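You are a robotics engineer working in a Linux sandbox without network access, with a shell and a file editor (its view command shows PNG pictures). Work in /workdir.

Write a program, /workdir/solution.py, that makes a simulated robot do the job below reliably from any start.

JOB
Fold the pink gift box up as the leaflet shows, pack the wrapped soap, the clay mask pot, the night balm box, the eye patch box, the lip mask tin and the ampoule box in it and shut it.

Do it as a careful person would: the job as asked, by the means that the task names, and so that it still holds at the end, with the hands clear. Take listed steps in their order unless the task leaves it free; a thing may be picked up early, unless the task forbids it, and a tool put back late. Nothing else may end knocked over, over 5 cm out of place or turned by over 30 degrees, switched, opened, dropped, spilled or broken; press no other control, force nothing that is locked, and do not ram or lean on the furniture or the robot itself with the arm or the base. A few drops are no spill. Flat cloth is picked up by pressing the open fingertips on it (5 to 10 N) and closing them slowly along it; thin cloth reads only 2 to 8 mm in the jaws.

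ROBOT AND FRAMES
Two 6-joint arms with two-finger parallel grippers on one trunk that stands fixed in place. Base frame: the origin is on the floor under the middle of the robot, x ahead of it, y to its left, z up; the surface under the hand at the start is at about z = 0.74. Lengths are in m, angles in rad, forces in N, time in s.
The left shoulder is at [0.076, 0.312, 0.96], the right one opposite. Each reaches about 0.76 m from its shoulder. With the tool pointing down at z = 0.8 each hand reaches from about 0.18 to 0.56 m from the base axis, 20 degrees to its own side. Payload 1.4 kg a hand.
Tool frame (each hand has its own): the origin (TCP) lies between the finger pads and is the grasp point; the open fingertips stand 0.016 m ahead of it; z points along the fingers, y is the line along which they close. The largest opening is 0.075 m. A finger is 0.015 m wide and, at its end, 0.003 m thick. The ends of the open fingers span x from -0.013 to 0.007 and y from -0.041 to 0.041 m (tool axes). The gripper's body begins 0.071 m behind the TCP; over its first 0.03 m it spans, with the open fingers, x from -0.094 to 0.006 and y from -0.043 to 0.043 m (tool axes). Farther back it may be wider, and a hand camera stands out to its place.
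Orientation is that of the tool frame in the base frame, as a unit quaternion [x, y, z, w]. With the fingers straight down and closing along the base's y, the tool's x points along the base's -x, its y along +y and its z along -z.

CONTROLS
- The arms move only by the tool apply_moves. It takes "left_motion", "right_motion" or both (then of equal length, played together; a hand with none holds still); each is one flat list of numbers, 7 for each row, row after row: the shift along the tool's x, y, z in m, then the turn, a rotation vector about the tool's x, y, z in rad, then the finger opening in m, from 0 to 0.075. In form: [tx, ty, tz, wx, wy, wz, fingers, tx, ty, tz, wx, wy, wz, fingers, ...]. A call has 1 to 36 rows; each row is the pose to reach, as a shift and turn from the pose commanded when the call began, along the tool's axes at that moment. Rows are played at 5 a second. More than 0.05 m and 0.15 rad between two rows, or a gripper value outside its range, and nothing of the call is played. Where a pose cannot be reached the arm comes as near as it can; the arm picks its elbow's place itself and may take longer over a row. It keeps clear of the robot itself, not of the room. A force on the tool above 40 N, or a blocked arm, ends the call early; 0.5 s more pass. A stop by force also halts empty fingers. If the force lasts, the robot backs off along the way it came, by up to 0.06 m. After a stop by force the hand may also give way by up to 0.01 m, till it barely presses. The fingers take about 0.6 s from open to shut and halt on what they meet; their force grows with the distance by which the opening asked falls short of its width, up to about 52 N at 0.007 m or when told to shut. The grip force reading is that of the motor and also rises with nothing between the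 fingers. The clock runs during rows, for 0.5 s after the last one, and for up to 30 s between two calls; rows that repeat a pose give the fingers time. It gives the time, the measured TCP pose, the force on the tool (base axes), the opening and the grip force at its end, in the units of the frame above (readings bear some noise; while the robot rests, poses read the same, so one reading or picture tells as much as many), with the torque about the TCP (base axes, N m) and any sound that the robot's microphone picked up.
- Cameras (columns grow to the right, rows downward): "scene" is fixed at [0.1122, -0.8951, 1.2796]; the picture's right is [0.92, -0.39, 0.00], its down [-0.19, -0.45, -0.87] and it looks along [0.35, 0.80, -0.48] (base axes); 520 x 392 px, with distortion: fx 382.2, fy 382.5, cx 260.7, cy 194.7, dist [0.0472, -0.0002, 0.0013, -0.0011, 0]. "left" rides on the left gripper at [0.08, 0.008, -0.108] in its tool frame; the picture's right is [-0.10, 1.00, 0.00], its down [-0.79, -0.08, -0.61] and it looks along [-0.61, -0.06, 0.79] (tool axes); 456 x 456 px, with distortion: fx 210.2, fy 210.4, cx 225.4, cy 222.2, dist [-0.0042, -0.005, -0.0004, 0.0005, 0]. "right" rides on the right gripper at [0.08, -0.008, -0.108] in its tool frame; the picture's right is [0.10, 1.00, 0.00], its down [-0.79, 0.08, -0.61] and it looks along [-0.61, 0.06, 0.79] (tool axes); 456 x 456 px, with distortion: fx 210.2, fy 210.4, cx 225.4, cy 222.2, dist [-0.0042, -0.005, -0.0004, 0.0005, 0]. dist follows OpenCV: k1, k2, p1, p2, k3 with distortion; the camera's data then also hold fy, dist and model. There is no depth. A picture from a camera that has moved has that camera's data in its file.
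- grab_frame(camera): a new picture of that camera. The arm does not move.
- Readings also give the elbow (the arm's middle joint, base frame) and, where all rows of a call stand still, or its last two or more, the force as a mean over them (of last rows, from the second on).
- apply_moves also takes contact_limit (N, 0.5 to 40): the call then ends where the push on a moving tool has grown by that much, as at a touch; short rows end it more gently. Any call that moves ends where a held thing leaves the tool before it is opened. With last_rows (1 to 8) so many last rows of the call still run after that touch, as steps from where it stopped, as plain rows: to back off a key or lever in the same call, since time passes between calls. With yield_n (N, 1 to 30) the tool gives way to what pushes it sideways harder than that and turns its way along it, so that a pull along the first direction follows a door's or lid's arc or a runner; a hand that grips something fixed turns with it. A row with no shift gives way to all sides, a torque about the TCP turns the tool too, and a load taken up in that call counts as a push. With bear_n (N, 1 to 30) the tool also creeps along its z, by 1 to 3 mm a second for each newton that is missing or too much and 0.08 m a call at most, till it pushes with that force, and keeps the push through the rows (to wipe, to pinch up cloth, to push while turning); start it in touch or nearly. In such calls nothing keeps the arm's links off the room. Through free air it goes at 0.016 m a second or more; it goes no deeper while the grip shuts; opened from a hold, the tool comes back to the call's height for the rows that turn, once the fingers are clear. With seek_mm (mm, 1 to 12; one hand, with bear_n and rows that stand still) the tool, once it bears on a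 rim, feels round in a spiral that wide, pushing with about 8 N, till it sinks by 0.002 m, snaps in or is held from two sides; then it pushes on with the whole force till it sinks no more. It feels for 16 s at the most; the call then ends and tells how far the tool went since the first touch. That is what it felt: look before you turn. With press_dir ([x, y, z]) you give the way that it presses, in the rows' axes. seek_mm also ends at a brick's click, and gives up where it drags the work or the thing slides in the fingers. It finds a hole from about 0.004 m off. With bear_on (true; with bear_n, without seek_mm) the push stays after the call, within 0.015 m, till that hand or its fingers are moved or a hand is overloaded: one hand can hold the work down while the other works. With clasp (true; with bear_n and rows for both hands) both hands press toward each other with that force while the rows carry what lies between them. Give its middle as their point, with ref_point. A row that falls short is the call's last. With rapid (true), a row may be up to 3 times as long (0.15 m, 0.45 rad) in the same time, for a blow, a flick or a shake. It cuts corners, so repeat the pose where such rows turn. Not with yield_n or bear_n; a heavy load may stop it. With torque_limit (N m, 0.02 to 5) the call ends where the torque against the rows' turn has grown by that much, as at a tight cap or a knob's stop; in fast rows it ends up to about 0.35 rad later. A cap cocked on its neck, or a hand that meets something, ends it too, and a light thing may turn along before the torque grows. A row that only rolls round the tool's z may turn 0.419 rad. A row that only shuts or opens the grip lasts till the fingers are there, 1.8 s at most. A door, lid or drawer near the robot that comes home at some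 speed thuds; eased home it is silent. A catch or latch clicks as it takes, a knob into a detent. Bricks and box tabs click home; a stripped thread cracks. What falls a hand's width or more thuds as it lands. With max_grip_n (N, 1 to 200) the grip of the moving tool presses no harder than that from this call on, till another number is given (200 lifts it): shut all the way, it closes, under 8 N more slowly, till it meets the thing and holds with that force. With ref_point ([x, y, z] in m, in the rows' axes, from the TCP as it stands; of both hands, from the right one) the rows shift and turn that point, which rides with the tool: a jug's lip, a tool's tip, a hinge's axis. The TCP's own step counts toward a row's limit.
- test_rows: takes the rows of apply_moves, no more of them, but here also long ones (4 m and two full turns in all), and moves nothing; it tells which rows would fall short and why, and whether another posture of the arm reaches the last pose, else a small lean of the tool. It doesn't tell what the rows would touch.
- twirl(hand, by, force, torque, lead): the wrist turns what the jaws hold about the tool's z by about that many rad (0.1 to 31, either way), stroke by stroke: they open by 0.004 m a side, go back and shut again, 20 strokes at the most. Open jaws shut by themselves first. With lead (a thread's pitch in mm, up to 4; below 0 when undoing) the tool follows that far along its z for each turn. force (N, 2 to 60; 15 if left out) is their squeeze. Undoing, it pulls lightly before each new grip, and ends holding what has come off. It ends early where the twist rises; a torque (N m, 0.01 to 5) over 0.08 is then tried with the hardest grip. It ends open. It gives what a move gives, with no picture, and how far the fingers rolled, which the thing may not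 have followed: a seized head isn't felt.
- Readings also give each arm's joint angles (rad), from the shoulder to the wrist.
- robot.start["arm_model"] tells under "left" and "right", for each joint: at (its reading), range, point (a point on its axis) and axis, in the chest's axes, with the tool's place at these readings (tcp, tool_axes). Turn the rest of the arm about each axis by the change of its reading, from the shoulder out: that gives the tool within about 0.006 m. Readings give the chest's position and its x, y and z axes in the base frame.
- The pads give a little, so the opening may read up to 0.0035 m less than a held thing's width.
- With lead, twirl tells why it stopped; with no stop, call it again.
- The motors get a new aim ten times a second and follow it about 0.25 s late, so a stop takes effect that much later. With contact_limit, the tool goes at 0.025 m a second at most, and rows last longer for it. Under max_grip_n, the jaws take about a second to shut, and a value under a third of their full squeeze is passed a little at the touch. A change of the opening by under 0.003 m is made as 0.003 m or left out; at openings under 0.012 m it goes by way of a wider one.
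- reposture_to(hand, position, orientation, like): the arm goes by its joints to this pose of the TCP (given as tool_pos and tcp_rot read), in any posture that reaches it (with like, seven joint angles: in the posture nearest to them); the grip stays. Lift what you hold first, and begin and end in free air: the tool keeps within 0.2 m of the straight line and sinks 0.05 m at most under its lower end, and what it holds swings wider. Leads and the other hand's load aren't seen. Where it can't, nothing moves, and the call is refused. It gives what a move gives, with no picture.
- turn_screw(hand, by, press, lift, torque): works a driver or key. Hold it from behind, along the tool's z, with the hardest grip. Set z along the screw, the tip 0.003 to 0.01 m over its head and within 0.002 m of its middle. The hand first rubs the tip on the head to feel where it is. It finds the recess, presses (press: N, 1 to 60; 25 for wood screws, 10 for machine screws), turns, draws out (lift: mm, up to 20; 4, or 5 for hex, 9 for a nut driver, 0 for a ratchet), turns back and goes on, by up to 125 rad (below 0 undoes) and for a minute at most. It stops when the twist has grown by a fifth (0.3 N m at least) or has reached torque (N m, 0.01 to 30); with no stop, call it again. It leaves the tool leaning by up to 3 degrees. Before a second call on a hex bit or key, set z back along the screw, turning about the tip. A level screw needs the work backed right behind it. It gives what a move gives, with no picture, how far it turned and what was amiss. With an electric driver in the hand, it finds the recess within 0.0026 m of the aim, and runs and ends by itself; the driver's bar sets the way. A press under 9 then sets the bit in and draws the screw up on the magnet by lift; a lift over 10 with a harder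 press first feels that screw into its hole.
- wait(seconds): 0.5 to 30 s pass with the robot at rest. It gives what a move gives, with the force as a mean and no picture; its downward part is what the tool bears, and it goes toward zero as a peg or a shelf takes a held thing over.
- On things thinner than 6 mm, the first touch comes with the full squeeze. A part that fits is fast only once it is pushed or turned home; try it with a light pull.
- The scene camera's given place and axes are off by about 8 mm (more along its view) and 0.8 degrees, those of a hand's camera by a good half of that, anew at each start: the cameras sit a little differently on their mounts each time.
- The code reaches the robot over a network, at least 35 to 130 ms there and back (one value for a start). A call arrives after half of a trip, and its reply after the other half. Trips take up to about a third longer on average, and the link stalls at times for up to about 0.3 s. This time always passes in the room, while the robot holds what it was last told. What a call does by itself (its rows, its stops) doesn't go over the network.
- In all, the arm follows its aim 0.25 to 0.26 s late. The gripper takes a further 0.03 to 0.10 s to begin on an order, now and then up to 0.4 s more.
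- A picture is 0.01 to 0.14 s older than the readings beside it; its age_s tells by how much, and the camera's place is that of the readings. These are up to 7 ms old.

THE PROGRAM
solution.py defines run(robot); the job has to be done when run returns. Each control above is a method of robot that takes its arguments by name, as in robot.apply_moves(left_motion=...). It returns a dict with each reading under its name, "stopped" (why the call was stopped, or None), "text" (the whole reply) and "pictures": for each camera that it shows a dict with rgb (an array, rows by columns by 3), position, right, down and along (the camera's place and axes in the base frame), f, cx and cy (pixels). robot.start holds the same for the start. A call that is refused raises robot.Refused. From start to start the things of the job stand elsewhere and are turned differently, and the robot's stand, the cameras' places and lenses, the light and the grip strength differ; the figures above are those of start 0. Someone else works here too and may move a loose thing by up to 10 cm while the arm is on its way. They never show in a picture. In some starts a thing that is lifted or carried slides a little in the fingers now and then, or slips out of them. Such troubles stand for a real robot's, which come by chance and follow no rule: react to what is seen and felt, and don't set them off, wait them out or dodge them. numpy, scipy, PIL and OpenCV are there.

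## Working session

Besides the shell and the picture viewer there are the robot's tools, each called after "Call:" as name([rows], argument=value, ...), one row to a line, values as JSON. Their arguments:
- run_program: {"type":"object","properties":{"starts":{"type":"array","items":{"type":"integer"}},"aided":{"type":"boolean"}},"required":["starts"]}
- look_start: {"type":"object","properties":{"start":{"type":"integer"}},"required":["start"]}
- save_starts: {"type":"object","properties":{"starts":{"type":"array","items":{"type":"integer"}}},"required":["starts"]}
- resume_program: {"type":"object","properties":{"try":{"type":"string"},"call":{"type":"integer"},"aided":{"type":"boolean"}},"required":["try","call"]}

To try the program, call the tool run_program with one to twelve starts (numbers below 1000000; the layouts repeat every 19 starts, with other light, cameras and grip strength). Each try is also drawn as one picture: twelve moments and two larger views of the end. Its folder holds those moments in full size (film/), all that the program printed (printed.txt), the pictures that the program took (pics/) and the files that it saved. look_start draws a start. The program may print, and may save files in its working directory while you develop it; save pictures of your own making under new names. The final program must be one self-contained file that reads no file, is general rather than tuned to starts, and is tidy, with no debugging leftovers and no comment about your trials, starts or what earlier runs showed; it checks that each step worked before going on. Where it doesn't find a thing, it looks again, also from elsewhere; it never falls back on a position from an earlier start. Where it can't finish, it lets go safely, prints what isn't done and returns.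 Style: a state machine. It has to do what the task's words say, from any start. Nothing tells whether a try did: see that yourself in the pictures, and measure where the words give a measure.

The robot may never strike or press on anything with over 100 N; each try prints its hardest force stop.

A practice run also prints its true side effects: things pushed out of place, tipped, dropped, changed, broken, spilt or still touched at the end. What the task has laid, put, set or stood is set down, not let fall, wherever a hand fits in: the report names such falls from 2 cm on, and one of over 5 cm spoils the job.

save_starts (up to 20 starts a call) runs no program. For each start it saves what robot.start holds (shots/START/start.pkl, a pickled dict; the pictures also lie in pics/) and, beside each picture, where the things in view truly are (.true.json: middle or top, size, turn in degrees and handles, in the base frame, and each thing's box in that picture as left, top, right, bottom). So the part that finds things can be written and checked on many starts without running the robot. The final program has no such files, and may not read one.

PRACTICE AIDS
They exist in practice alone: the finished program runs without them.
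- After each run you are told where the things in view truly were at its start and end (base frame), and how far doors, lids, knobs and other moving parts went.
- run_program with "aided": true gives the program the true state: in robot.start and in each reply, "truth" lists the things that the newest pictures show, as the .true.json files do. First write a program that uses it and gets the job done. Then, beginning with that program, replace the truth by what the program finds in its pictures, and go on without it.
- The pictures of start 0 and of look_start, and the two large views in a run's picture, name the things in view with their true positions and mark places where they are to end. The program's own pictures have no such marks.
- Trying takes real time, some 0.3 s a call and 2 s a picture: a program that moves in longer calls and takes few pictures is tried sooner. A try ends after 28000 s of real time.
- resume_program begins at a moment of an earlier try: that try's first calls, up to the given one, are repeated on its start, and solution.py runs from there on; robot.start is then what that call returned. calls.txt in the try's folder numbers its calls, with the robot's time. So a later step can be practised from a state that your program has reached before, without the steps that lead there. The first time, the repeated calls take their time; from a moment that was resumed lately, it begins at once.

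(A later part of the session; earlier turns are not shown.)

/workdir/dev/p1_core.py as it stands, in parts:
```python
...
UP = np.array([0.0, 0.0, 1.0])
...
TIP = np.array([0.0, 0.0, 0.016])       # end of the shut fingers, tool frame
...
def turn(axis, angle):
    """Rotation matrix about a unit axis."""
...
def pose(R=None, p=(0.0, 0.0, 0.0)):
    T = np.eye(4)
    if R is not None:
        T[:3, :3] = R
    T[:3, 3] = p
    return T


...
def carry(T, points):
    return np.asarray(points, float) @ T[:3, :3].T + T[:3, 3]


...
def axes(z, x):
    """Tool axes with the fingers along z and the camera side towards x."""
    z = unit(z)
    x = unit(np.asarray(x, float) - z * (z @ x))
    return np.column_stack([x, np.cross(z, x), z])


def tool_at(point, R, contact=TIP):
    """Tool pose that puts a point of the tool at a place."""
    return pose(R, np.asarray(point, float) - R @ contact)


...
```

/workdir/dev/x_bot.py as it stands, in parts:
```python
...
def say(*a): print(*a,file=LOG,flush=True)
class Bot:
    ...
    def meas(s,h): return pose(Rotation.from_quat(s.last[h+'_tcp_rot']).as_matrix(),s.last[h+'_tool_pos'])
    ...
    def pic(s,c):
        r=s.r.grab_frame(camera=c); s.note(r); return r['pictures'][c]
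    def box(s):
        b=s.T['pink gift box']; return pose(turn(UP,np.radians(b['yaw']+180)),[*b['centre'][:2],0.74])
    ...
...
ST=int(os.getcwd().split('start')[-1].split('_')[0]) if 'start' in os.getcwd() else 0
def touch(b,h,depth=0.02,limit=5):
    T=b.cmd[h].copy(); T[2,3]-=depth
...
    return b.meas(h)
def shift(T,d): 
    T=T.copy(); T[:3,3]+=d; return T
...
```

```bash
cd /workdir && cat dev/p1_core.py && cat dev/x_bot.py && cat dev/x.sh dev/last.sh dev/mont.py
```

```text
import math

import cv2
import numpy as np
from scipy.spatial.transform import Rotation

HANDS = ("left", "right")
UP = np.array([0.0, 0.0, 1.0])
OPEN = 0.075
TIP = np.array([0.0, 0.0, 0.016])       # end of the shut fingers, tool frame


# ---------------------------------------------------------------- geometry

def unit(v):
    v = np.asarray(v, float)
    return v / np.linalg.norm(v)


def turn(axis, angle):
    """Rotation matrix about a unit axis."""
    x, y, z = axis
    c, s = math.cos(angle), math.sin(angle)
    k = 1 - c
    return np.array([[c + x * x * k, x * y * k - z * s, x * z * k + y * s],
                     [y * x * k + z * s, c + y * y * k, y * z * k - x * s],
                     [z * x * k - y * s, z * y * k + x * s, c + z * z * k]])


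def rot_exp(w):
    angle = math.sqrt(w[0] ** 2 + w[1] ** 2 + w[2] ** 2)
    return np.eye(3) if angle < 1e-12 else turn(np.asarray(w) / angle, angle)


def rot_log(R):
    w = 0.5 * np.array([R[2, 1] - R[1, 2], R[0, 2] - R[2, 0], R[1, 0] - R[0, 1]])
    s, c = math.sqrt(w @ w), 0.5 * (R[0, 0] + R[1, 1] + R[2, 2] - 1)
    if c < -0.99:
        return Rotation.from_matrix(R).as_rotvec()
    return w if s < 1e-9 else w * (math.atan2(s, c) / s)


def pose(R=None, p=(0.0, 0.0, 0.0)):
    T = np.eye(4)
    if R is not None:
        T[:3, :3] = R
    T[:3, 3] = p
    return T


def inverse(T):
    return pose(T[:3, :3].T, -T[:3, :3].T @ T[:3, 3])


def carry(T, points):
    return np.asarray(points, float) @ T[:3, :3].T + T[:3, 3]


def blend(A, B, t):
    R = A[:3, :3] @ rot_exp(t * rot_log(A[:3, :3].T @ B[:3, :3]))
    return pose(R, A[:3, 3] + t * (B[:3, 3] - A[:3, 3]))


def apart(A, B):
    """Distance and angle between two poses."""
    return (float(np.linalg.norm(A[:3, 3] - B[:3, 3])),
            float(np.linalg.norm(rot_log(A[:3, :3].T @ B[:3, :3]))))


def axes(z, x):
    """Tool axes with the fingers along z and the camera side towards x."""
    z = unit(z)
    x = unit(np.asarray(x, float) - z * (z @ x))
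    return np.column_stack([x, np.cross(z, x), z])


def tool_at(point, R, contact=TIP):
    """Tool pose that puts a point of the tool at a place."""
    return pose(R, np.asarray(point, float) - R @ contact)


class Kinematics:
    """Forward and inverse kinematics of one arm, from the robot's own arm model."""
    JOINTS = [0, 1, 3, 4, 5, 6]

    def __init__(self, start, hand):
        model = start["arm_model"][hand]
        chest = np.array(start["chest position"])
        self.q0 = np.array(model["at"])[self.JOINTS]
        self.range = np.array(model["range"])[self.JOINTS]
        self.point = np.array(model["point"])[self.JOINTS] + chest
        self.axis = np.array([unit(model["axis"][j]) for j in self.JOINTS])
        R = Rotation.from_matrix(np.array(model["tool_axes"]).T).as_matrix()
        self.home = pose(R, np.array(model["tcp"]) + chest)

    def chain(self, q):
        """Tool pose, and the axis and a point of each joint."""
        R, t = np.eye(3), np.zeros(3)
        axis, point = np.empty((6, 3)), np.empty((6, 3))
        for j in range(6):
            axis[j], point[j] = R @ self.axis[j], R @ self.point[j] + t
            R = R @ turn(self.axis[j], q[j] - self.q0[j])
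            t = point[j] - R @ self.point[j]
        return pose(R, t) @ self.home, axis, point

    def forward(self, q):
        return self.chain(q)[0]

    def jacobian(self, q):
        T, axis, point = self.chain(q)
        return T, np.vstack([np.cross(axis, T[:3, 3] - point).T, axis.T])

    def solve(self, goal, q):
        """Joint angles near q for a pose, and by how much they miss it."""
        q = np.array(q, float)
        for _ in range(40):
            T, J = self.jacobian(q)
            miss = np.r_[goal[:3, 3] - T[:3, 3], 0.2 * rot_log(goal[:3, :3] @ T[:3, :3].T)]
            if np.abs(miss).max() < 2e-5:
                break
            J[3:] *= 0.2
            step = np.linalg.solve(J.T @ J + 2e-5 * np.eye(6), J.T @ miss)
            q = np.clip(q + step / max(1.0, np.abs(step).max() / 0.4),
                        self.range[:, 0], self.range[:, 1])
        return q, float(np.linalg.norm(miss))

import pickle, json, os
np.set_printoptions(linewidth=200,suppress=True,precision=4)
LOG=open('log.txt','w') if 'runs' in os.getcwd() else None
def say(*a): print(*a,file=LOG,flush=True)
class Bot:
    def __init__(s,robot,resume=None):
        s.r=robot; s.last=robot.start; s.log={}
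        if resume:
            s.log={k:v for k,v in pickle.load(open(f'/workdir/runs/{resume[0]}/log.pkl','rb')).items() if k<=resume[1]}
            e=s.log[resume[1]]; s.n=resume[1]; s.cmd=dict(e['cmd']); s.g=dict(e['g']); s.K=s.log[0]['K']; s.last=e['last']; s.T=dict(e['T']); s.mem=dict(e['mem'])
            s.K={h:Kinematics(s.log[0]['start'],h) for h in HANDS}
        else:
            s.n=0; s.K={h:Kinematics(robot.start,h) for h in HANDS}; s.cmd={h:s.K[h].home.copy() for h in HANDS}; s.g={h:OPEN for h in HANDS}; s.T={}; s.mem={}
            s.note(robot.start,False); s.log[0]['K']=None; s.log[0]['start']={k:v for k,v in robot.start.items() if k!='pictures'}
    def note(s,r,inc=True):
        s.n+=inc
        if 'left_tool_pos' in r: s.last={k:v for k,v in r.items() if k!='pictures'}
        for t in r.get('truth') or []: s.T[t['name'].replace('pink gift box ','')]=t
        s.log[s.n]=dict(cmd=dict(s.cmd),g=dict(s.g),last=s.last,T=dict(s.T),mem=dict(s.mem),truth=r.get('truth'),pics={c:{k:v for k,v in p.items()} for c,p in r.get('pictures',{}).items()})
    def save(s): pickle.dump(s.log,open('log.pkl','wb'))
    def meas(s,h): return pose(Rotation.from_quat(s.last[h+'_tcp_rot']).as_matrix(),s.last[h+'_tool_pos'])
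    def q(s,h): return np.array(s.last[h+'_joint angles'])[Kinematics.JOINTS]
    def pic(s,c):
        r=s.r.grab_frame(camera=c); s.note(r); return r['pictures'][c]
    def box(s):
        b=s.T['pink gift box']; return pose(turn(UP,np.radians(b['yaw']+180)),[*b['centre'][:2],0.74])
    def angles(s,fresh=True):
        tr=s.log[s.n]['truth'] or []
        o=' '.join(f"{t['name'][14:]}={t['now']:.1f};" for t in tr if 'now' in t and (abs(t['now'])>0.15))
        b=[t for t in tr if t['name']=='pink gift box']
        return (f"box {b[0]['centre']} {b[0]['yaw']} {b[0]['tilt'] or ''} " if b else '')+o
    def go(s,left=None,right=None,gl=None,gr=None,step=0.03,astep=0.12,hold=0,tag=None,**kw):
        P={h:([p] if isinstance(p,np.ndarray) else list(p)) for h,p in (('left',left),('right',right)) if p is not None}
        for h,g in (('left',gl),('right',gr)):
            if g is not None:
                s.g[h]=g; P.setdefault(h,[s.cmd[h]])
        m=max(len(p) for p in P.values())
        for h in P: P[h]=[s.cmd[h]]+P[h]+[P[h][-1]]*(m-len(P[h]))
        rows={h:[] for h in P}
        for i in range(m):
            n=max(1,*[int(np.ceil(max(np.array(apart(P[h][i],P[h][i+1]))/[step,astep]))) for h in P])
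            for h in P: rows[h]+=[blend(P[h][i],P[h][i+1],k/n) for k in range(1,n+1)]
        for h in P:
            rows[h]+=[rows[h][-1]]*hold
            q=s.q(h); worst=0; 
            for T in rows[h]:
                q,e=s.K[h].solve(T,q); worst=max(worst,e)
            if worst>0.001 or q[2]<0.5: say('  !! reach',h,worst,q)
        N=len(next(iter(rows.values())))
        for a in range(0,N,36):
            args={}; I0={h:inverse(s.cmd[h]) for h in P}
            for h in P:
                I=inverse(s.cmd[h]); L=[]
                for T in rows[h][a:a+36]:
                    D=I@T; L+=[*D[:3,3],*rot_log(D[:3,:3]),s.g[h]]
                args[h+'_motion']=[float(x) for x in L]; s.cmd[h]=rows[h][a:a+36][-1]
            r=s.r.apply_moves(**args,**kw); s.note(r)
            if r['stopped']:
                for h in P:
                    M=s.meas(h)
                    if "row's line" in r['stopped']:
                        pts=[blend(A,Bq,t) for A,Bq in zip([inverse(I0[h])]+rows[h][a:a+35],rows[h][a:a+36]) for t in np.linspace(0,1,11)]
                        s.cmd[h]=min(pts,key=lambda T:np.linalg.norm(T[:3,3]-M[:3,3]))
                    else: s.cmd[h]=M
                s.log[s.n]['cmd']=dict(s.cmd)
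                break
        o=f"#{s.n} {tag} "
        for h in P:
            M=s.meas(h); o+=f"{h[0]}: tip {(carry(M,TIP)*1000).round(1)} err {((carry(M,TIP)-carry(s.cmd[h],TIP))*1000).round(1)} F {s.last[h+'_force']} w {s.last[h+'_gripper_width']*1000:.1f} "
        extra=[str(v)[:60] for k,v in r.items() if k=='stopped' and v or 'sound' in k or 'hear' in k]
        if tag is not None or (extra and 'contact_limit' not in kw): say(o,*extra,s.angles())
        return r
def lean(heading,tilt,roll=0):
    """fingers tilted from straight down towards heading (deg); roll about the fingers"""
    h=np.radians(heading); t=np.radians(tilt); d=np.array([np.cos(h),np.sin(h),0])
    return axes(d*np.sin(t)-UP*np.cos(t),-d*np.cos(t)-UP*np.sin(t))@turn(UP,np.radians(roll))
def run(robot):
    b=Bot(robot,globals().get('RESUME'))
    try: main(b)
    finally: b.save()

ST=int(os.getcwd().split('start')[-1].split('_')[0]) if 'start' in os.getcwd() else 0
def touch(b,h,depth=0.02,limit=5):
    T=b.cmd[h].copy(); T[2,3]-=depth
    b.go(**{h:T},step=0.002,contact_limit=limit)
    return b.meas(h)
def shift(T,d): 
    T=T.copy(); T[:3,3]+=d; return T
def down(b,h): return [float(x) for x in b.cmd[h][:3,:3].T@-UP]
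#!/bin/bash
# usage: x.sh < experiment
cd /workdir; cat dev/p1_core.py dev/x_bot.py - > solution.py; python3 -m py_compile solution.py
#!/bin/bash
# print outputs of the last run
cd /workdir; n=$(ls runs | tail -1 | cut -c1-3)
for d in runs/${n}_*; do echo == $d; cut -c1-${1:-230} $d/log.txt | sed 's/ tilt 0 / /' | tail -n ${2:-200}; done
import sys,cv2,numpy as np,glob,os
# mont.py out cols scale rot files...
out,cols,scale,rot=sys.argv[1],int(sys.argv[2]),float(sys.argv[3]),int(sys.argv[4])
ims=[]
for f in sys.argv[5:]:
    im=cv2.imread(f)
    if rot and im.shape[0]==im.shape[1]: im=im[::-1,::-1].copy()
    im=cv2.resize(im,None,fx=scale,fy=scale,interpolation=cv2.INTER_CUBIC if scale>1 else cv2.INTER_AREA)
    cv2.putText(im,os.path.basename(f)[:-4],(4,14),0,0.5,(0,255,255),1)
    ims.append(im)
H=max(i.shape[0] for i in ims);W=max(i.shape[1] for i in ims)
ims=[cv2.copyMakeBorder(i,0,H-i.shape[0],0,W-i.shape[1],0) for i in ims]
while len(ims)%cols: ims.append(np.zeros_like(ims[0]))
cv2.imwrite(out,np.vstack([np.hstack(ims[r:r+cols]) for r in range(0,len(ims),cols)]))
```

```bash
cd /workdir && ls runs && cat shots/0/pics/*scene*.true.json | head -c 3500; ls shots/0/pics; sed -n '/^def main/,$p' solution.py
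```

```text
002_start0
003_start0
003_start5
004_start0
005_start0
006_start0
007_start0
007_start18
007_start19
007_start37
007_start38
008_start0
008_start19
009_start0
009_start15
009_start19
009_start38
{"time_s": 0.0, "things": [{"name": "pink gift box", "centre": [0.423, -0.202, 0.741], "size": [0.192, 0.149, 0.002], "yaw": -176.0, "tilt": 0, "foot_top_z": [0.74, 0.742], "box": [215, 212, 315, 267]}, {"name": "wrapped soap", "centre": [0.517, 0.177, 0.755], "size": [0.06, 0.042, 0.022], "yaw": -103.0, "tilt": 0, "foot_top_z": [0.744, 0.766], "box": [237, 157, 252, 171]}, {"name": "pink gift box inside", "top": [0.423, -0.203, 0.742], "size": [0.166, 0.116], "yaw": -176.0}, {"name": "clay mask pot", "centre": [0.505, 0.088, 0.755], "size": [0.046, 0.046, 0.022], "yaw": -86.0, "tilt": 0, "foot_top_z": [0.744, 0.766], "box": [244, 170, 258, 182]}, {"name": "night balm box", "centre": [0.585, 0.077, 0.755], "size": [0.046, 0.046, 0.022], "yaw": -104.0, "tilt": 0, "foot_top_z": [0.744, 0.766], "box": [267, 166, 285, 179]}, {"name": "eye patch box", "centre": [0.438, 0.188, 0.754], "size": [0.056, 0.044, 0.02], "yaw": -94.0, "tilt": 0, "foot_top_z": [0.744, 0.764], "box": [212, 160, 229, 175]}, {"name": "lip mask tin", "centre": [0.426, 0.099, 0.753], "size": [0.042, 0.042, 0.018], "yaw": -107.0, "tilt": 0, "foot_top_z": [0.744, 0.762], "box": [218, 174, 233, 185]}, {"name": "ampoule box", "centre": [0.597, 0.166, 0.753], "size": [0.06, 0.034, 0.018], "yaw": -95.0, "tilt": 0, "foot_top_z": [0.744, 0.762], "box": [260, 155, 276, 168]}, {"name": "pink gift box right front ear", "centre": [0.294, -0.11, 0.741], "handles": [[0.297, -0.087, 0.741]], "moves": "turns", "axis": [1.0, 0.07, 0.0], "pivot": [0.295, -0.139, 0.741], "now": -0.0, "shut_open": [90.0, 0.0], "box": [191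, 220, 215, 237]}, {"name": "pink gift box inner wall", "centre": [0.411, -0.045, 0.741], "handles": [[0.41, -0.028, 0.741]], "moves": "turns", "axis": [1.0, 0.07, 0.0], "pivot": [0.413, -0.071, 0.741], "now": -0.0, "shut_open": [90.0, 0.0], "box": [203, 195, 272, 220]}, {"name": "pink gift box wall top", "centre": [0.414, -0.073, 0.741], "moves": "turns", "axis": [1.0, 0.07, 0.0], "pivot": [0.414, -0.076, 0.741], "now": -0.0, "shut_open": [90.0, 0.0], "box": [208, 203, 273, 220]}, {"name": "pink gift box front wall", "centre": [0.416, -0.101, 0.741], "moves": "turns", "axis": [1.0, 0.07, 0.0], "pivot": [0.417, -0.128, 0.741], "now": -0.0, "shut_open": [90.0, 0.0], "box": [208, 203, 283, 231]}, {"name": "pink gift box right side", "centre": [0.301, -0.211, 0.741], "moves": "turns", "axis": [-0.07, 1.0, 0.0], "pivot": [0.327, -0.209, 0.741], "now": 0.0, "shut_open": [90.0, 0.0], "box": [195, 232, 241, 274]}, {"name": "pink gift box right back ear", "centre": [0.309, -0.31, 0.741], "handles": [[0.314, -0.331, 0.741]], "moves": "turns", "axis": [-1.0, -0.07, 0.0], "pivot": [0.306, -0.283, 0.741], "now": 0.0, "shut_open": [90.0, 0.0], "box": [219, 266, 251, 289]}, {"name": "pink gift box left front ear", "centre": [0.537, -0.092, 0.741], "handles": [[0.525, -0.07, 0.741]], "moves": "turns", "axis": [1.0, 0.07, 0.0], "pivot": [0.54, -0.121, 0.741], "now": -0.0, "shut_open": [90.0, 0.0], "box": [274, 199, 299, 212]}, {"name": "pink gift box back wall", "centre": [0.43, -0.302, 0.741], "moves": "turns", "axis": [-1.0, -0.07, 0.0], "pivot": [0.428, -0.276, 0.741], "now": -0.0, "shut_open": [90.0, 0.0], "box": [241, 241, 328, 282]}]}000_left.json
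000_left.png
000_left.true.json
000_right.json
000_right.png
000_right.true.json
000_scene.json
000_scene.png
000_scene.true.json
def main(b):
    B=b.box(); P=lambda u,v,z: carry(B,np.array([u,v,z])/1000)
    RL=lean(-55,30,0)
    if ST==15:
        RR=lean(4,0,0)
        b.go(right=tool_at(P(-40,0,40),RR)); b.go(right=tool_at(P(-40,0,10),RR),hold=1); touch(b,'right')
        b.go(right=shift(b.cmd['right'],[0,0,-0.002])); b.go(right=shift(b.cmd['right'],[-0.055,0,0]),step=0.006); b.go(right=shift(b.cmd['right'],[0,0,0.04]),tag='dragged')
        B=b.box(); RR=lean(4,25,90); low=np.array([0.002,-0.039,0.016])
        b.go(left=tool_at(P(30,55,100),RL),right=tool_at(P(-165,-20,100),RR,low),gl=0.0,tag='')
        b.go(left=tool_at(P(30,55,12),RL),right=tool_at(P(-165,-20,-12),RR,low),hold=1,tag='')
        touch(b,'left'); b.go(left=shift(b.cmd['left'],[0,0,-0.012]),step=0.005,tag='pin')
        b.pic('scene'); b.pic('right')
        def arc(a,r=40):
            return tool_at(P(-96-r*np.cos(np.radians(a)),-20,r*np.sin(np.radians(a))),RR,low)
        b.go(right=tool_at(P(-140,-20,-12),RR,low),step=0.005,tag='')
        for top in (30,60,90,120,150):
            for a in range(0,top+1,15): b.go(right=arc(a),step=0.005,tag=f'{a}' if a>top-30 else None)
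            b.go(right=[arc(a) for a in range(top-15,-16,-15)],step=0.008,tag='back')
        b.note(b.r.wait(seconds=10)); say(b.angles()); b.pic('scene')
        return
    k=ST//19
    b.go(left=tool_at(P(30,60,100),RL),right=tool_at(P(0,-322,60),lean(4,0)),gl=0.0,tag='')
    b.go(left=tool_at(P(30,60,12),RL),hold=1)
    touch(b,'left'); b.go(left=shift(b.cmd['left'],[0,0,-0.02]),step=0.005,tag='pin')
    b.pic('right')
    pad=np.array([0.002,-0.039,0.016]); shut=np.array([0.002,0,0.016])
    V=[[(lean(94,t,90),pad,OPEN) for t in (5,15,25)],
       [(lean(94,t,90),shut,0) for t in (15,30,45)],
       [(lean(-86,-t,0),shut,0) for t in (0,15,30)]][k]
    for RR,low,g in V:
        B=b.box(); say('--- variant',RR[:,2].round(2),RR[:,0].round(2),g)
        b.go(right=tool_at(P(-20,-322,40),RR,low),gr=g)
        b.go(right=tool_at(P(-20,-322,10),RR,low),hold=1)
        M=touch(b,'right'); z0=(carry(M,low)[2]-0.74)*1000
        def st(v,z):
            b.go(right=tool_at(P(-20,v,z0+z),RR,low),step=0.002)
            say(v,z,(carry(inverse(B)@b.meas('right'),low)*1000).round(1),b.last['right_force'],b.angles())
        for v in (-322,-310,-298): st(v,-0.5)
        for z in (1,2,3,4,6,9): st(-298,z)
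        b.pic('right')
        b.go(right=tool_at(P(-20,-330,20),RR,low))
```

View /workdir/start0/pics/000_scene.png

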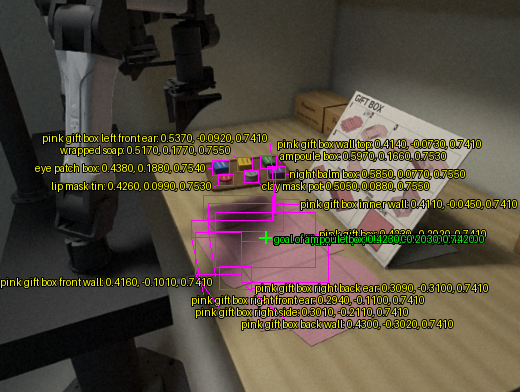

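```bash
cd /workdir && ls v; ls runs/009_start0 runs/009_start0/film runs/009_start0/pics; cut -c1-200 runs/009_start0/log.txt | head -30
```

```text
a.png
all0.png
all1.png
b.png
r10.png
r12.png
r21.png
r8.png
runs/009_start0:
calls.txt
film
film.png
log.pkl
log.txt
pics
printed.txt
solution.py

runs/009_start0/film:
00_0s.png
01_5s.png
02_11s.png
03_17s.png
04_22s.png
05_28s.png
06_33s.png
07_39s.png
08_45s.png
09_52s.png
10_57s.png
11_60s.png

runs/009_start0/pics:
000_left.json
000_left.png
000_right.json
000_right.png
000_scene.json
000_scene.png
007_right.json
007_right.png
022_right.json
022_right.png
039_right.json
039_right.png
056_right.json
056_right.png
#1  l: tip [ 449.1 -142.7  842.8] err [ 0.4 -2.7  2.8] F [-6.7, 7.5, -0.6] w 0.0 r: tip [ 447.2 -524.7  801.4] err [ 1.8 -1.4  1.4] F [-6.8, 3.9, 0.5] w 74.9  box [0.423, -0.202, 0.741] -176.0  
#4 pin l: tip [ 450.1 -144.   738.1] err [ 1.3 -3.9 15.8] F [-8.1, 7.8, 18.1] w 0.0  box [0.425, -0.205, 0.741] -176.0  
--- variant [-0.01  0.09 -1.  ] [-1.   -0.07 -0.  ] 0.075
-322 -0.5 [ -20.5 -324.9    0.9] [-3.0, 1.6, 2.3] box [0.427, -0.207, 0.741] -176.0  
-310 -0.5 [ -20.3 -321.1    1.1] [4.0, -5.4, 0.4] box [0.427, -0.207, 0.741] -176.0  
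-298 -0.5 [ -19.6 -315.3    1.4] [4.7, -8.3, -0.7] box [0.427, -0.206, 0.741] -176.0  lid flap=0.2;
-298 1 [ -19.1 -313.     1. ] [-0.2, -4.9, 0.1] box [0.428, -0.204, 0.741] -176.0  
-298 2 [ -18.6 -311.9    1.5] [1.7, -4.6, -2.4] box [0.429, -0.202, 0.741] -176.0  
-298 3 [ -18.6 -311.3    2.6] [2.9, -4.5, -3.5] box [0.429, -0.202, 0.741] -176.0  lid=0.3;
-298 4 [ -18.6 -311.2    2.9] [3.7, -4.4, -3.2] box [0.429, -0.202, 0.741] -176.0  lid=0.4;
-298 6 [ -18.4 -311.     4.9] [1.8, -3.5, -2.2] box [0.429, -0.202, 0.741] -176.0  lid=0.7;
-298 9 [ -18.4 -311.1    7.4] [0.0, -3.2, -2.3] box [0.429, -0.202, 0.741] -176.0  lid=1.1;
--- variant [-0.02  0.26 -0.97] [-1.   -0.07 -0.  ] 0.075
-322 -0.5 [ -20.2 -324.3    1.3] [-1.7, 1.6, 1.4] box [0.429, -0.202, 0.741] -176.0  
-310 -0.5 [ -18.7 -321.5    1. ] [5.5, -6.8, 3.7] box [0.429, -0.202, 0.741] -176.0  
-298 -0.5 [ -18.3 -314.6    1.2] [4.5, -6.9, 2.1] box [0.429, -0.202, 0.741] -176.0  
-298 1 [ -18.3 -314.1    1.3] [5.6, -5.6, 2.2] box [0.429, -0.202, 0.741] -176.0  
-298 2 [ -18.3 -307.3    1.4] [4.2, -4.3, 1.5] box [0.429, -0.194, 0.741] -176.0  
-298 3 [ -18.  -306.3    1.5] [-2.5, -0.4, -1.7] box [0.429, -0.193, 0.741] -176.0  
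-298 4 [ -17.9 -306.2    1.8] [4.2, -3.4, -1.6] box [0.429, -0.193, 0.741] -176.0  
-298 6 [ -17.4 -305.5    3.1] [4.6, -3.1, -2.2] box [0.429, -0.193, 0.741] -177.0  
-298 9 [ -19.2 -302.2    6.7] [4.9, -3.3, -3.3] box [0.429, -0.192, 0.741] -177.0  
--- variant [-0.03  0.42 -0.91] [-1.   -0.07 -0.  ] 0.075
-322 -0.5 [ -19.5 -325.6    1.7] [-7.3, 5.2, 2.0] box [0.429, -0.192, 0.741] -177.0  
-310 -0.5 [ -18.7 -321.9    1.1] [5.3, -7.3, 4.8] box [0.429, -0.192, 0.741] -177.0  
-298 -0.5 [ -18.4 -319.7    0.7] [4.4, -9.7, 6.3] box [0.429, -0.192, 0.741] -177.0  
-298 1 [ -18.  -318.     1.1] [4.0, -8.2, 5.2] box [0.429, -0.192, 0.741] -177.0  
-298 2 [ -17.7 -316.1    1.3] [4.2, -7.9, 3.6] box [0.429, -0.192, 0.741] -177.0  
-298 3 [ -17.3 -305.6    2.8] [-1.8, -0.5, 1.5] box [0.429, -0.184, 0.741] -177.0  
-298 4 [ -17.4 -303.8    3.1] [2.0, -1.0, 0.5] box [0.429, -0.183, 0.741] -177.0  
```

```bash
cd /workdir && cat runs/009_start15/printed.txt | head -20; cat >> dev/x_bot.py <<'EOF'
def roll_of(b,h,a):
    """deg by which the closing axis is tipped about axis a"""
    y=b.meas(h)[:3,1]; o=np.cross(UP,a); y=y*np.sign(y@o)
    return np.degrees(np.arcsin(y[2]))
def about(T,p,a,deg):
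    R=turn(a,np.radians(deg)); return pose(R,p-R@p)@T
EOF
dev/x.sh <<'EOF'
def main(b):
    B=b.box(); P=lambda u,v,z: carry(B,np.array([u,v,z])/1000)
    u,v=B[:3,0],B[:3,1]; h='right'; k=ST//19
    R0=axes(-UP,-v); a=v
    b.go(right=tool_at(P(-70,0,60),R0),gr=0.072,tag='')
    zs={}
    for r in (-7,7):
        R=turn(a,np.radians(r))@R0
        b.go(right=tool_at(P(-70,0,18),R),hold=1); M=touch(b,h,0.03)
        b.go(right=shift(b.cmd[h],[0,0,-0.002]),hold=1)
        M=b.meas(h); lo=min(carry(M,[0,s*0.037,0.016])[2] for s in (1,-1)); zs[r]=lo
        say(r,'roll',roll_of(b,h,a).round(2),'low',round(lo*1000,2),b.last['right_force'],b.last['right_ft_torque'])
        b.go(right=tool_at(P(-70,0,18),R))
    e=np.degrees((zs[7]-zs[-7])/0.074); z0=(zs[7]+zs[-7])/2
    say('err',e,z0)
    if k==0:
      for r in (-4,-2,0,2,4):
        R=turn(a,np.radians(r-e))@R0
        b.go(right=tool_at(P(-70,0,10),R),hold=1); b.go(right=tool_at(P(-70,0,(z0-0.74)*1000-4),R),step=0.005,hold=1)
        say(r,'roll',(roll_of(b,h,a)).round(2),(carry(b.meas(h),TIP)[2]*1000).round(2),b.last['right_force'],b.last['right_ft_torque'])
      b.go(right=tool_at(P(-70,0,15),R))
    B=b.box(); R=turn(a,np.radians(-e-1.5))@R0; z=(z0-0.74)*1000
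    b.go(right=tool_at(P(-118,0,z+10),R),hold=1,tag='over')
    b.go(right=tool_at(P(-118,0,z-5),R),step=0.005,hold=1,tag='down')
    b.pic('right')
    if k<2: b.go(gr=0.0,hold=6,max_grip_n=[4,8][k],tag='squeeze')
    else: b.go(gr=0.060,hold=3,tag='squeeze')
    say(b.last['right_grip_force'])
    w=b.last['right_gripper_width']; T0=b.cmd[h].copy(); p=carry(b.meas(h),[0,-w/2,0.016])
    for r in (2,4,6,9,12,16):
        b.go(right=about(T0,p,a,r),astep=0.02,tag=f'r{r}'); say('   ',roll_of(b,h,a).round(1),b.last['right_grip_force'])
    b.pic('right'); b.pic('scene')
    b.go(gr=0.0,hold=6,max_grip_n=8,tag='shut'); b.pic('right')
    b.go(gr=0.075,hold=3,tag='open'); b.go(right=shift(b.cmd[h],[0,0,0.08]),tag='up'); b.pic('right')
EOF
```

```text
(no output)
```

Call:
run_program(starts=[0,19,38], aided=true)

```text
start 0: the program ran to its end; ended at 52 s after 37 calls; force stops 0; side effects: none; picture: runs/010_start0/film.png
truly, at the start (base frame, m): pink gift box middle [0.423, -0.202, 0.741], turned -176.0 degrees; wrapped soap middle [0.517, 0.177, 0.755], turned -103.0 degrees; pink gift box inside top [0.423, -0.203, 0.742], turned -176.0 degrees; clay mask pot middle [0.505, 0.088, 0.755], turned -86.0 degrees; night balm box middle [0.585, 0.077, 0.755], turned -104.0 degrees; eye patch box middle [0.438, 0.188, 0.754], turned -94.0 degrees; lip mask tin middle [0.426, 0.099, 0.753], turned -107.0 degrees; ampoule box middle [0.597, 0.166, 0.753], turned -95.0 degrees; pink gift box right front ear middle [0.294, -0.11, 0.741], turned to -0.0 degrees (shut 90.0, open 0.0); pink gift box inner wall middle [0.411, -0.045, 0.741], turned to -0.0 degrees (shut 90.0, open 0.0); pink gift box wall top middle [0.414, -0.073, 0.741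], turned to -0.0 degrees (shut 90.0, open 0.0); pink gift box front wall middle [0.416, -0.101, 0.741], turned to -0.0 degrees (shut 90.0, open 0.0); pink gift box right side middle [0.301, -0.211, 0.741], turned to 0.0 degrees (shut 90.0, open 0.0); pink gift box right back ear middle [0.309, -0.31, 0.741], turned to 0.0 degrees (shut 90.0, open 0.0); pink gift box left front ear middle [0.537, -0.092, 0.741], turned to -0.0 degrees (shut 90.0, open 0.0); pink gift box back wall middle [0.43, -0.302, 0.741], turned to -0.0 degrees (shut 90.0, open 0.0)
truly, at the end (base frame, m): pink gift box middle [0.425, -0.203, 0.741], turned -176.0 degrees; wrapped soap middle [0.517, 0.177, 0.755], turned -103.0 degrees; pink gift box inside top [0.425, -0.204, 0.742], turned -176.0 degrees; clay mask pot middle [0.505, 0.088, 0.755], turned -86.0 degrees; night balm box middle [0.585, 0.077, 0.755], turned -104.0 degrees; eye patch box middle [0.438, 0.188, 0.754], turned -94.0 degrees; lip mask tin middle [0.426, 0.099, 0.753], turned -107.0 degrees; ampoule box middle [0.597, 0.166, 0.753], turned -95.0 degrees; pink gift box right side middle [0.304, -0.211, 0.743], turned to 4.5 degrees (shut 90.0, open 0.0); pink gift box right back ear middle [0.311, -0.311, 0.743], turned to 0.0 degrees (shut 90.0, open 0.0); pink gift box right front ear middle [0.297, -0.11, 0.743], turned to 0.0 degrees (shut 90.0, open 0.0); pink gift box front wall middle [0.418, -0.102, 0.741], turned to 0.0 degrees (shut 90.0, open 0.0); pink gift box back wall middle [0.432, -0.303, 0.741], turned to -0.0 degrees (shut 90.0, open 0.0); pink gift box wall top middle [0.416, -0.074, 0.741], turned to -0.0 degrees (shut 90.0, open 0.0); pink gift box inner wall middle [0.414, -0.046, 0.741],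 turned to -0.0 degrees (shut 90.0, open 0.0); pink gift box right lid wing middle [0.327, -0.411, 0.741], turned to 0.0 degrees (shut 90.0, open 0.0)
truly, parts that move: pink gift box right front ear turns from 90 (shut) to 0 (open) degrees: -0 at the start, -0 to -0 on the way, 0 at the end; pink gift box inner wall turns from 90 (shut) to 0 (open) degrees: -0 at the start, -0 to -0 on the way, -0 at the end; pink gift box wall top turns from 90 (shut) to 0 (open) degrees: -0 at the start, -0 to -0 on the way, -0 at the end; pink gift box front wall turns from 90 (shut) to 0 (open) degrees: -0 at the start, -0 to -0 on the way, 0 at the end; pink gift box right side turns from 90 (shut) to 0 (open) degrees: 0 at the start, 0 to 18.9 on the way, 4.5 at the end; pink gift box right back ear turns from 90 (shut) to 0 (open) degrees: 0 at the start, 0 to 0 on the way, 0 at the end; pink gift box left front ear turns from 90 (shut) to 0 (open) degrees: -0 at the start, -0 to -0 on the way, -0 at the end; pink gift box back wall turns from 90 (shut) to 0 (open) degrees: -0 at the start, -0 to -0 on the way, -0 at the end

start 19: the program ran to its end; ended at 36 s after 26 calls; force stops 0; side effects: none; picture: runs/010_start19/film.png
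truly, at the start (base frame, m): pink gift box middle [0.423, -0.202, 0.741], turned -176.0 degrees; wrapped soap middle [0.517, 0.177, 0.755], turned -103.0 degrees; pink gift box inside top [0.423, -0.203, 0.742], turned -176.0 degrees; clay mask pot middle [0.505, 0.088, 0.755], turned -86.0 degrees; night balm box middle [0.585, 0.077, 0.755], turned -104.0 degrees; eye patch box middle [0.438, 0.188, 0.754], turned -94.0 degrees; lip mask tin middle [0.426, 0.099, 0.753], turned -107.0 degrees; ampoule box middle [0.597, 0.166, 0.753], turned -95.0 degrees; pink gift box right front ear middle [0.294, -0.11, 0.741], turned to -0.0 degrees (shut 90.0, open 0.0); pink gift box right side middle [0.301, -0.211, 0.741], turned to 0.0 degrees (shut 90.0, open 0.0); pink gift box wall top middle [0.414, -0.073, 0.741], turned to -0.0 degrees (shut 90.0, open 0.0); pink gift box front wall middle [0.416, -0.101, 0.741], turned to -0.0 degrees (shut 90.0, open 0.0); pink gift box inner wall middle [0.411, -0.045, 0.741], turned to -0.0 degrees (shut 90.0, open 0.0); pink gift box right back ear middle [0.309, -0.31, 0.741], turned to 0.0 degrees (shut 90.0, open 0.0); pink gift box back wall middle [0.43, -0.302, 0.741], turned to -0.0 degrees (shut 90.0, open 0.0); pink gift box left front ear middle [0.537, -0.092, 0.741], turned to -0.0 degrees (shut 90.0, open 0.0)
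truly, at the end (base frame, m): pink gift box middle [0.418, -0.203, 0.741], turned -175.0 degrees; wrapped soap middle [0.517, 0.177, 0.755], turned -103.0 degrees; pink gift box inside top [0.418, -0.204, 0.742], turned -175.0 degrees; clay mask pot middle [0.505, 0.088, 0.755], turned -86.0 degrees; night balm box middle [0.585, 0.077, 0.755], turned -104.0 degrees; eye patch box middle [0.438, 0.188, 0.754], turned -94.0 degrees; lip mask tin middle [0.426, 0.099, 0.753], turned -107.0 degrees; ampoule box middle [0.597, 0.166, 0.753], turned -95.0 degrees; pink gift box right side middle [0.296, -0.213, 0.741], turned to 0.1 degrees (shut 90.0, open 0.0); pink gift box right front ear middle [0.288, -0.112, 0.741], turned to 0.0 degrees (shut 90.0, open 0.0); pink gift box right back ear middle [0.305, -0.313, 0.741], turned to 0.0 degrees (shut 90.0, open 0.0); pink gift box front wall middle [0.409, -0.103, 0.741], turned to 0.0 degrees (shut 90.0, open 0.0); pink gift box back wall middle [0.426, -0.303, 0.741], turned to -0.0 degrees (shut 90.0, open 0.0); pink gift box wall top middle [0.407, -0.074, 0.741], turned to -0.0 degrees (shut 90.0, open 0.0); pink gift box inner wall middle [0.405, -0.046, 0.741], turned to -0.0 degrees (shut 90.0, open 0.0); pink gift box right lid wing middle [0.322, -0.413, 0.741], turned to 0.0 degrees (shut 90.0, open 0.0)
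truly, parts that move: pink gift box right front ear turns from 90 (shut) to 0 (open) degrees: -0 at the start, -0 to -0 on the way, 0 at the end; pink gift box right side turns from 90 (shut) to 0 (open) degrees: 0 at the start, 0 to 7.2 on the way, 0.1 at the end; pink gift box wall top turns from 90 (shut) to 0 (open) degrees: -0 at the start, -0 to -0 on the way, -0 at the end; pink gift box front wall turns from 90 (shut) to 0 (open) degrees: -0 at the start, -0 to -0 on the way, 0 at the end; pink gift box inner wall turns from 90 (shut) to 0 (open) degrees: -0 at the start, -0 to -0 on the way, -0 at the end; pink gift box right back ear turns from 90 (shut) to 0 (open) degrees: 0 at the start, 0 to 0 on the way, 0 at the end; pink gift box back wall turns from 90 (shut) to 0 (open) degrees: -0 at the start, -0 to -0 on the way, -0 at the end; pink gift box left front ear turns from 90 (shut) to 0 (open) degrees: -0 at the start, -0 to -0 on the way, -0 at the end

start 38: the program ran to its end; ended at 35 s after 26 calls; force stops 0; side effects: none; picture: runs/010_start38/film.png
truly, at the start (base frame, m): pink gift box middle [0.423, -0.202, 0.741], turned -176.0 degrees; wrapped soap middle [0.517, 0.177, 0.755], turned -103.0 degrees; pink gift box inside top [0.423, -0.203, 0.742], turned -176.0 degrees; clay mask pot middle [0.505, 0.088, 0.755], turned -86.0 degrees; night balm box middle [0.585, 0.077, 0.755], turned -104.0 degrees; eye patch box middle [0.438, 0.188, 0.754], turned -94.0 degrees; lip mask tin middle [0.426, 0.099, 0.753], turned -107.0 degrees; ampoule box middle [0.597, 0.166, 0.753], turned -95.0 degrees; pink gift box right front ear middle [0.294, -0.11, 0.741], turned to -0.0 degrees (shut 90.0, open 0.0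); pink gift box right side middle [0.301, -0.211, 0.741], turned to 0.0 degrees (shut 90.0, open 0.0); pink gift box wall top middle [0.414, -0.073, 0.741], turned to -0.0 degrees (shut 90.0, open 0.0); pink gift box inner wall middle [0.411, -0.045, 0.741], turned to -0.0 degrees (shut 90.0, open 0.0); pink gift box front wall middle [0.416, -0.101, 0.741], turned to -0.0 degrees (shut 90.0, open 0.0); pink gift box right back ear middle [0.309, -0.31, 0.741], turned to 0.0 degrees (shut 90.0, open 0.0); pink gift box left front ear middle [0.537, -0.092, 0.741], turned to -0.0 degrees (shut 90.0, open 0.0); pink gift box back wall middle [0.43, -0.302, 0.741], turned to -0.0 degrees (shut 90.0, open 0.0)
truly, at the end (base frame, m): pink gift box middle [0.431, -0.206, 0.741], turned -177.0 degrees; wrapped soap middle [0.517, 0.177, 0.755], turned -103.0 degrees; pink gift box inside top [0.431, -0.208, 0.742], turned -177.0 degrees; clay mask pot middle [0.505, 0.088, 0.755], turned -86.0 degrees; night balm box middle [0.585, 0.077, 0.755], turned -104.0 degrees; eye patch box middle [0.438, 0.188, 0.754], turned -94.0 degrees; lip mask tin middle [0.426, 0.099, 0.753], turned -107.0 degrees; ampoule box middle [0.597, 0.166, 0.753], turned -95.0 degrees; pink gift box right side middle [0.309, -0.213, 0.742], turned to 2.9 degrees (shut 90.0, open 0.0); pink gift box right front ear middle [0.304, -0.112, 0.742], turned to 0.0 degrees (shut 90.0, open 0.0); pink gift box right back ear middle [0.315, -0.313, 0.742], turned to 0.0 degrees (shut 90.0, open 0.0); pink gift box front wall middle [0.426, -0.106, 0.741], turned to 0.0 degrees (shut 90.0, open 0.0); pink gift box back wall middle [0.437, -0.307, 0.741], turned to -0.0 degrees (shut 90.0, open 0.0);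 pink gift box wall top middle [0.424, -0.078, 0.741], turned to -0.0 degrees (shut 90.0, open 0.0); pink gift box inner wall middle [0.423, -0.05, 0.741], turned to -0.0 degrees (shut 90.0, open 0.0); pink gift box right lid wing middle [0.33, -0.414, 0.741], turned to 0.0 degrees (shut 90.0, open 0.0)
truly, parts that move: pink gift box right front ear turns from 90 (shut) to 0 (open) degrees: -0 at the start, -0 to -0 on the way, 0 at the end; pink gift box right side turns from 90 (shut) to 0 (open) degrees: 0 at the start, 0 to 19 on the way, 2.9 at the end; pink gift box wall top turns from 90 (shut) to 0 (open) degrees: -0 at the start, -0 to -0 on the way, -0 at the end; pink gift box inner wall turns from 90 (shut) to 0 (open) degrees: -0 at the start, -0 to -0 on the way, -0 at the end; pink gift box front wall turns from 90 (shut) to 0 (open) degrees: -0 at the start, -0 to -0 on the way, 0 at the end; pink gift box right back ear turns from 90 (shut) to 0 (open) degrees: 0 at the start, 0 to 0 on the way, 0 at the end; pink gift box left front ear turns from 90 (shut) to 0 (open) degrees: -0 at the start, -0 to -0 on the way, -0 at the end; pink gift box back wall turns from 90 (shut) to 0 (open) degrees: -0 at the start, -0 to -0 on the way, -0 at the end
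```

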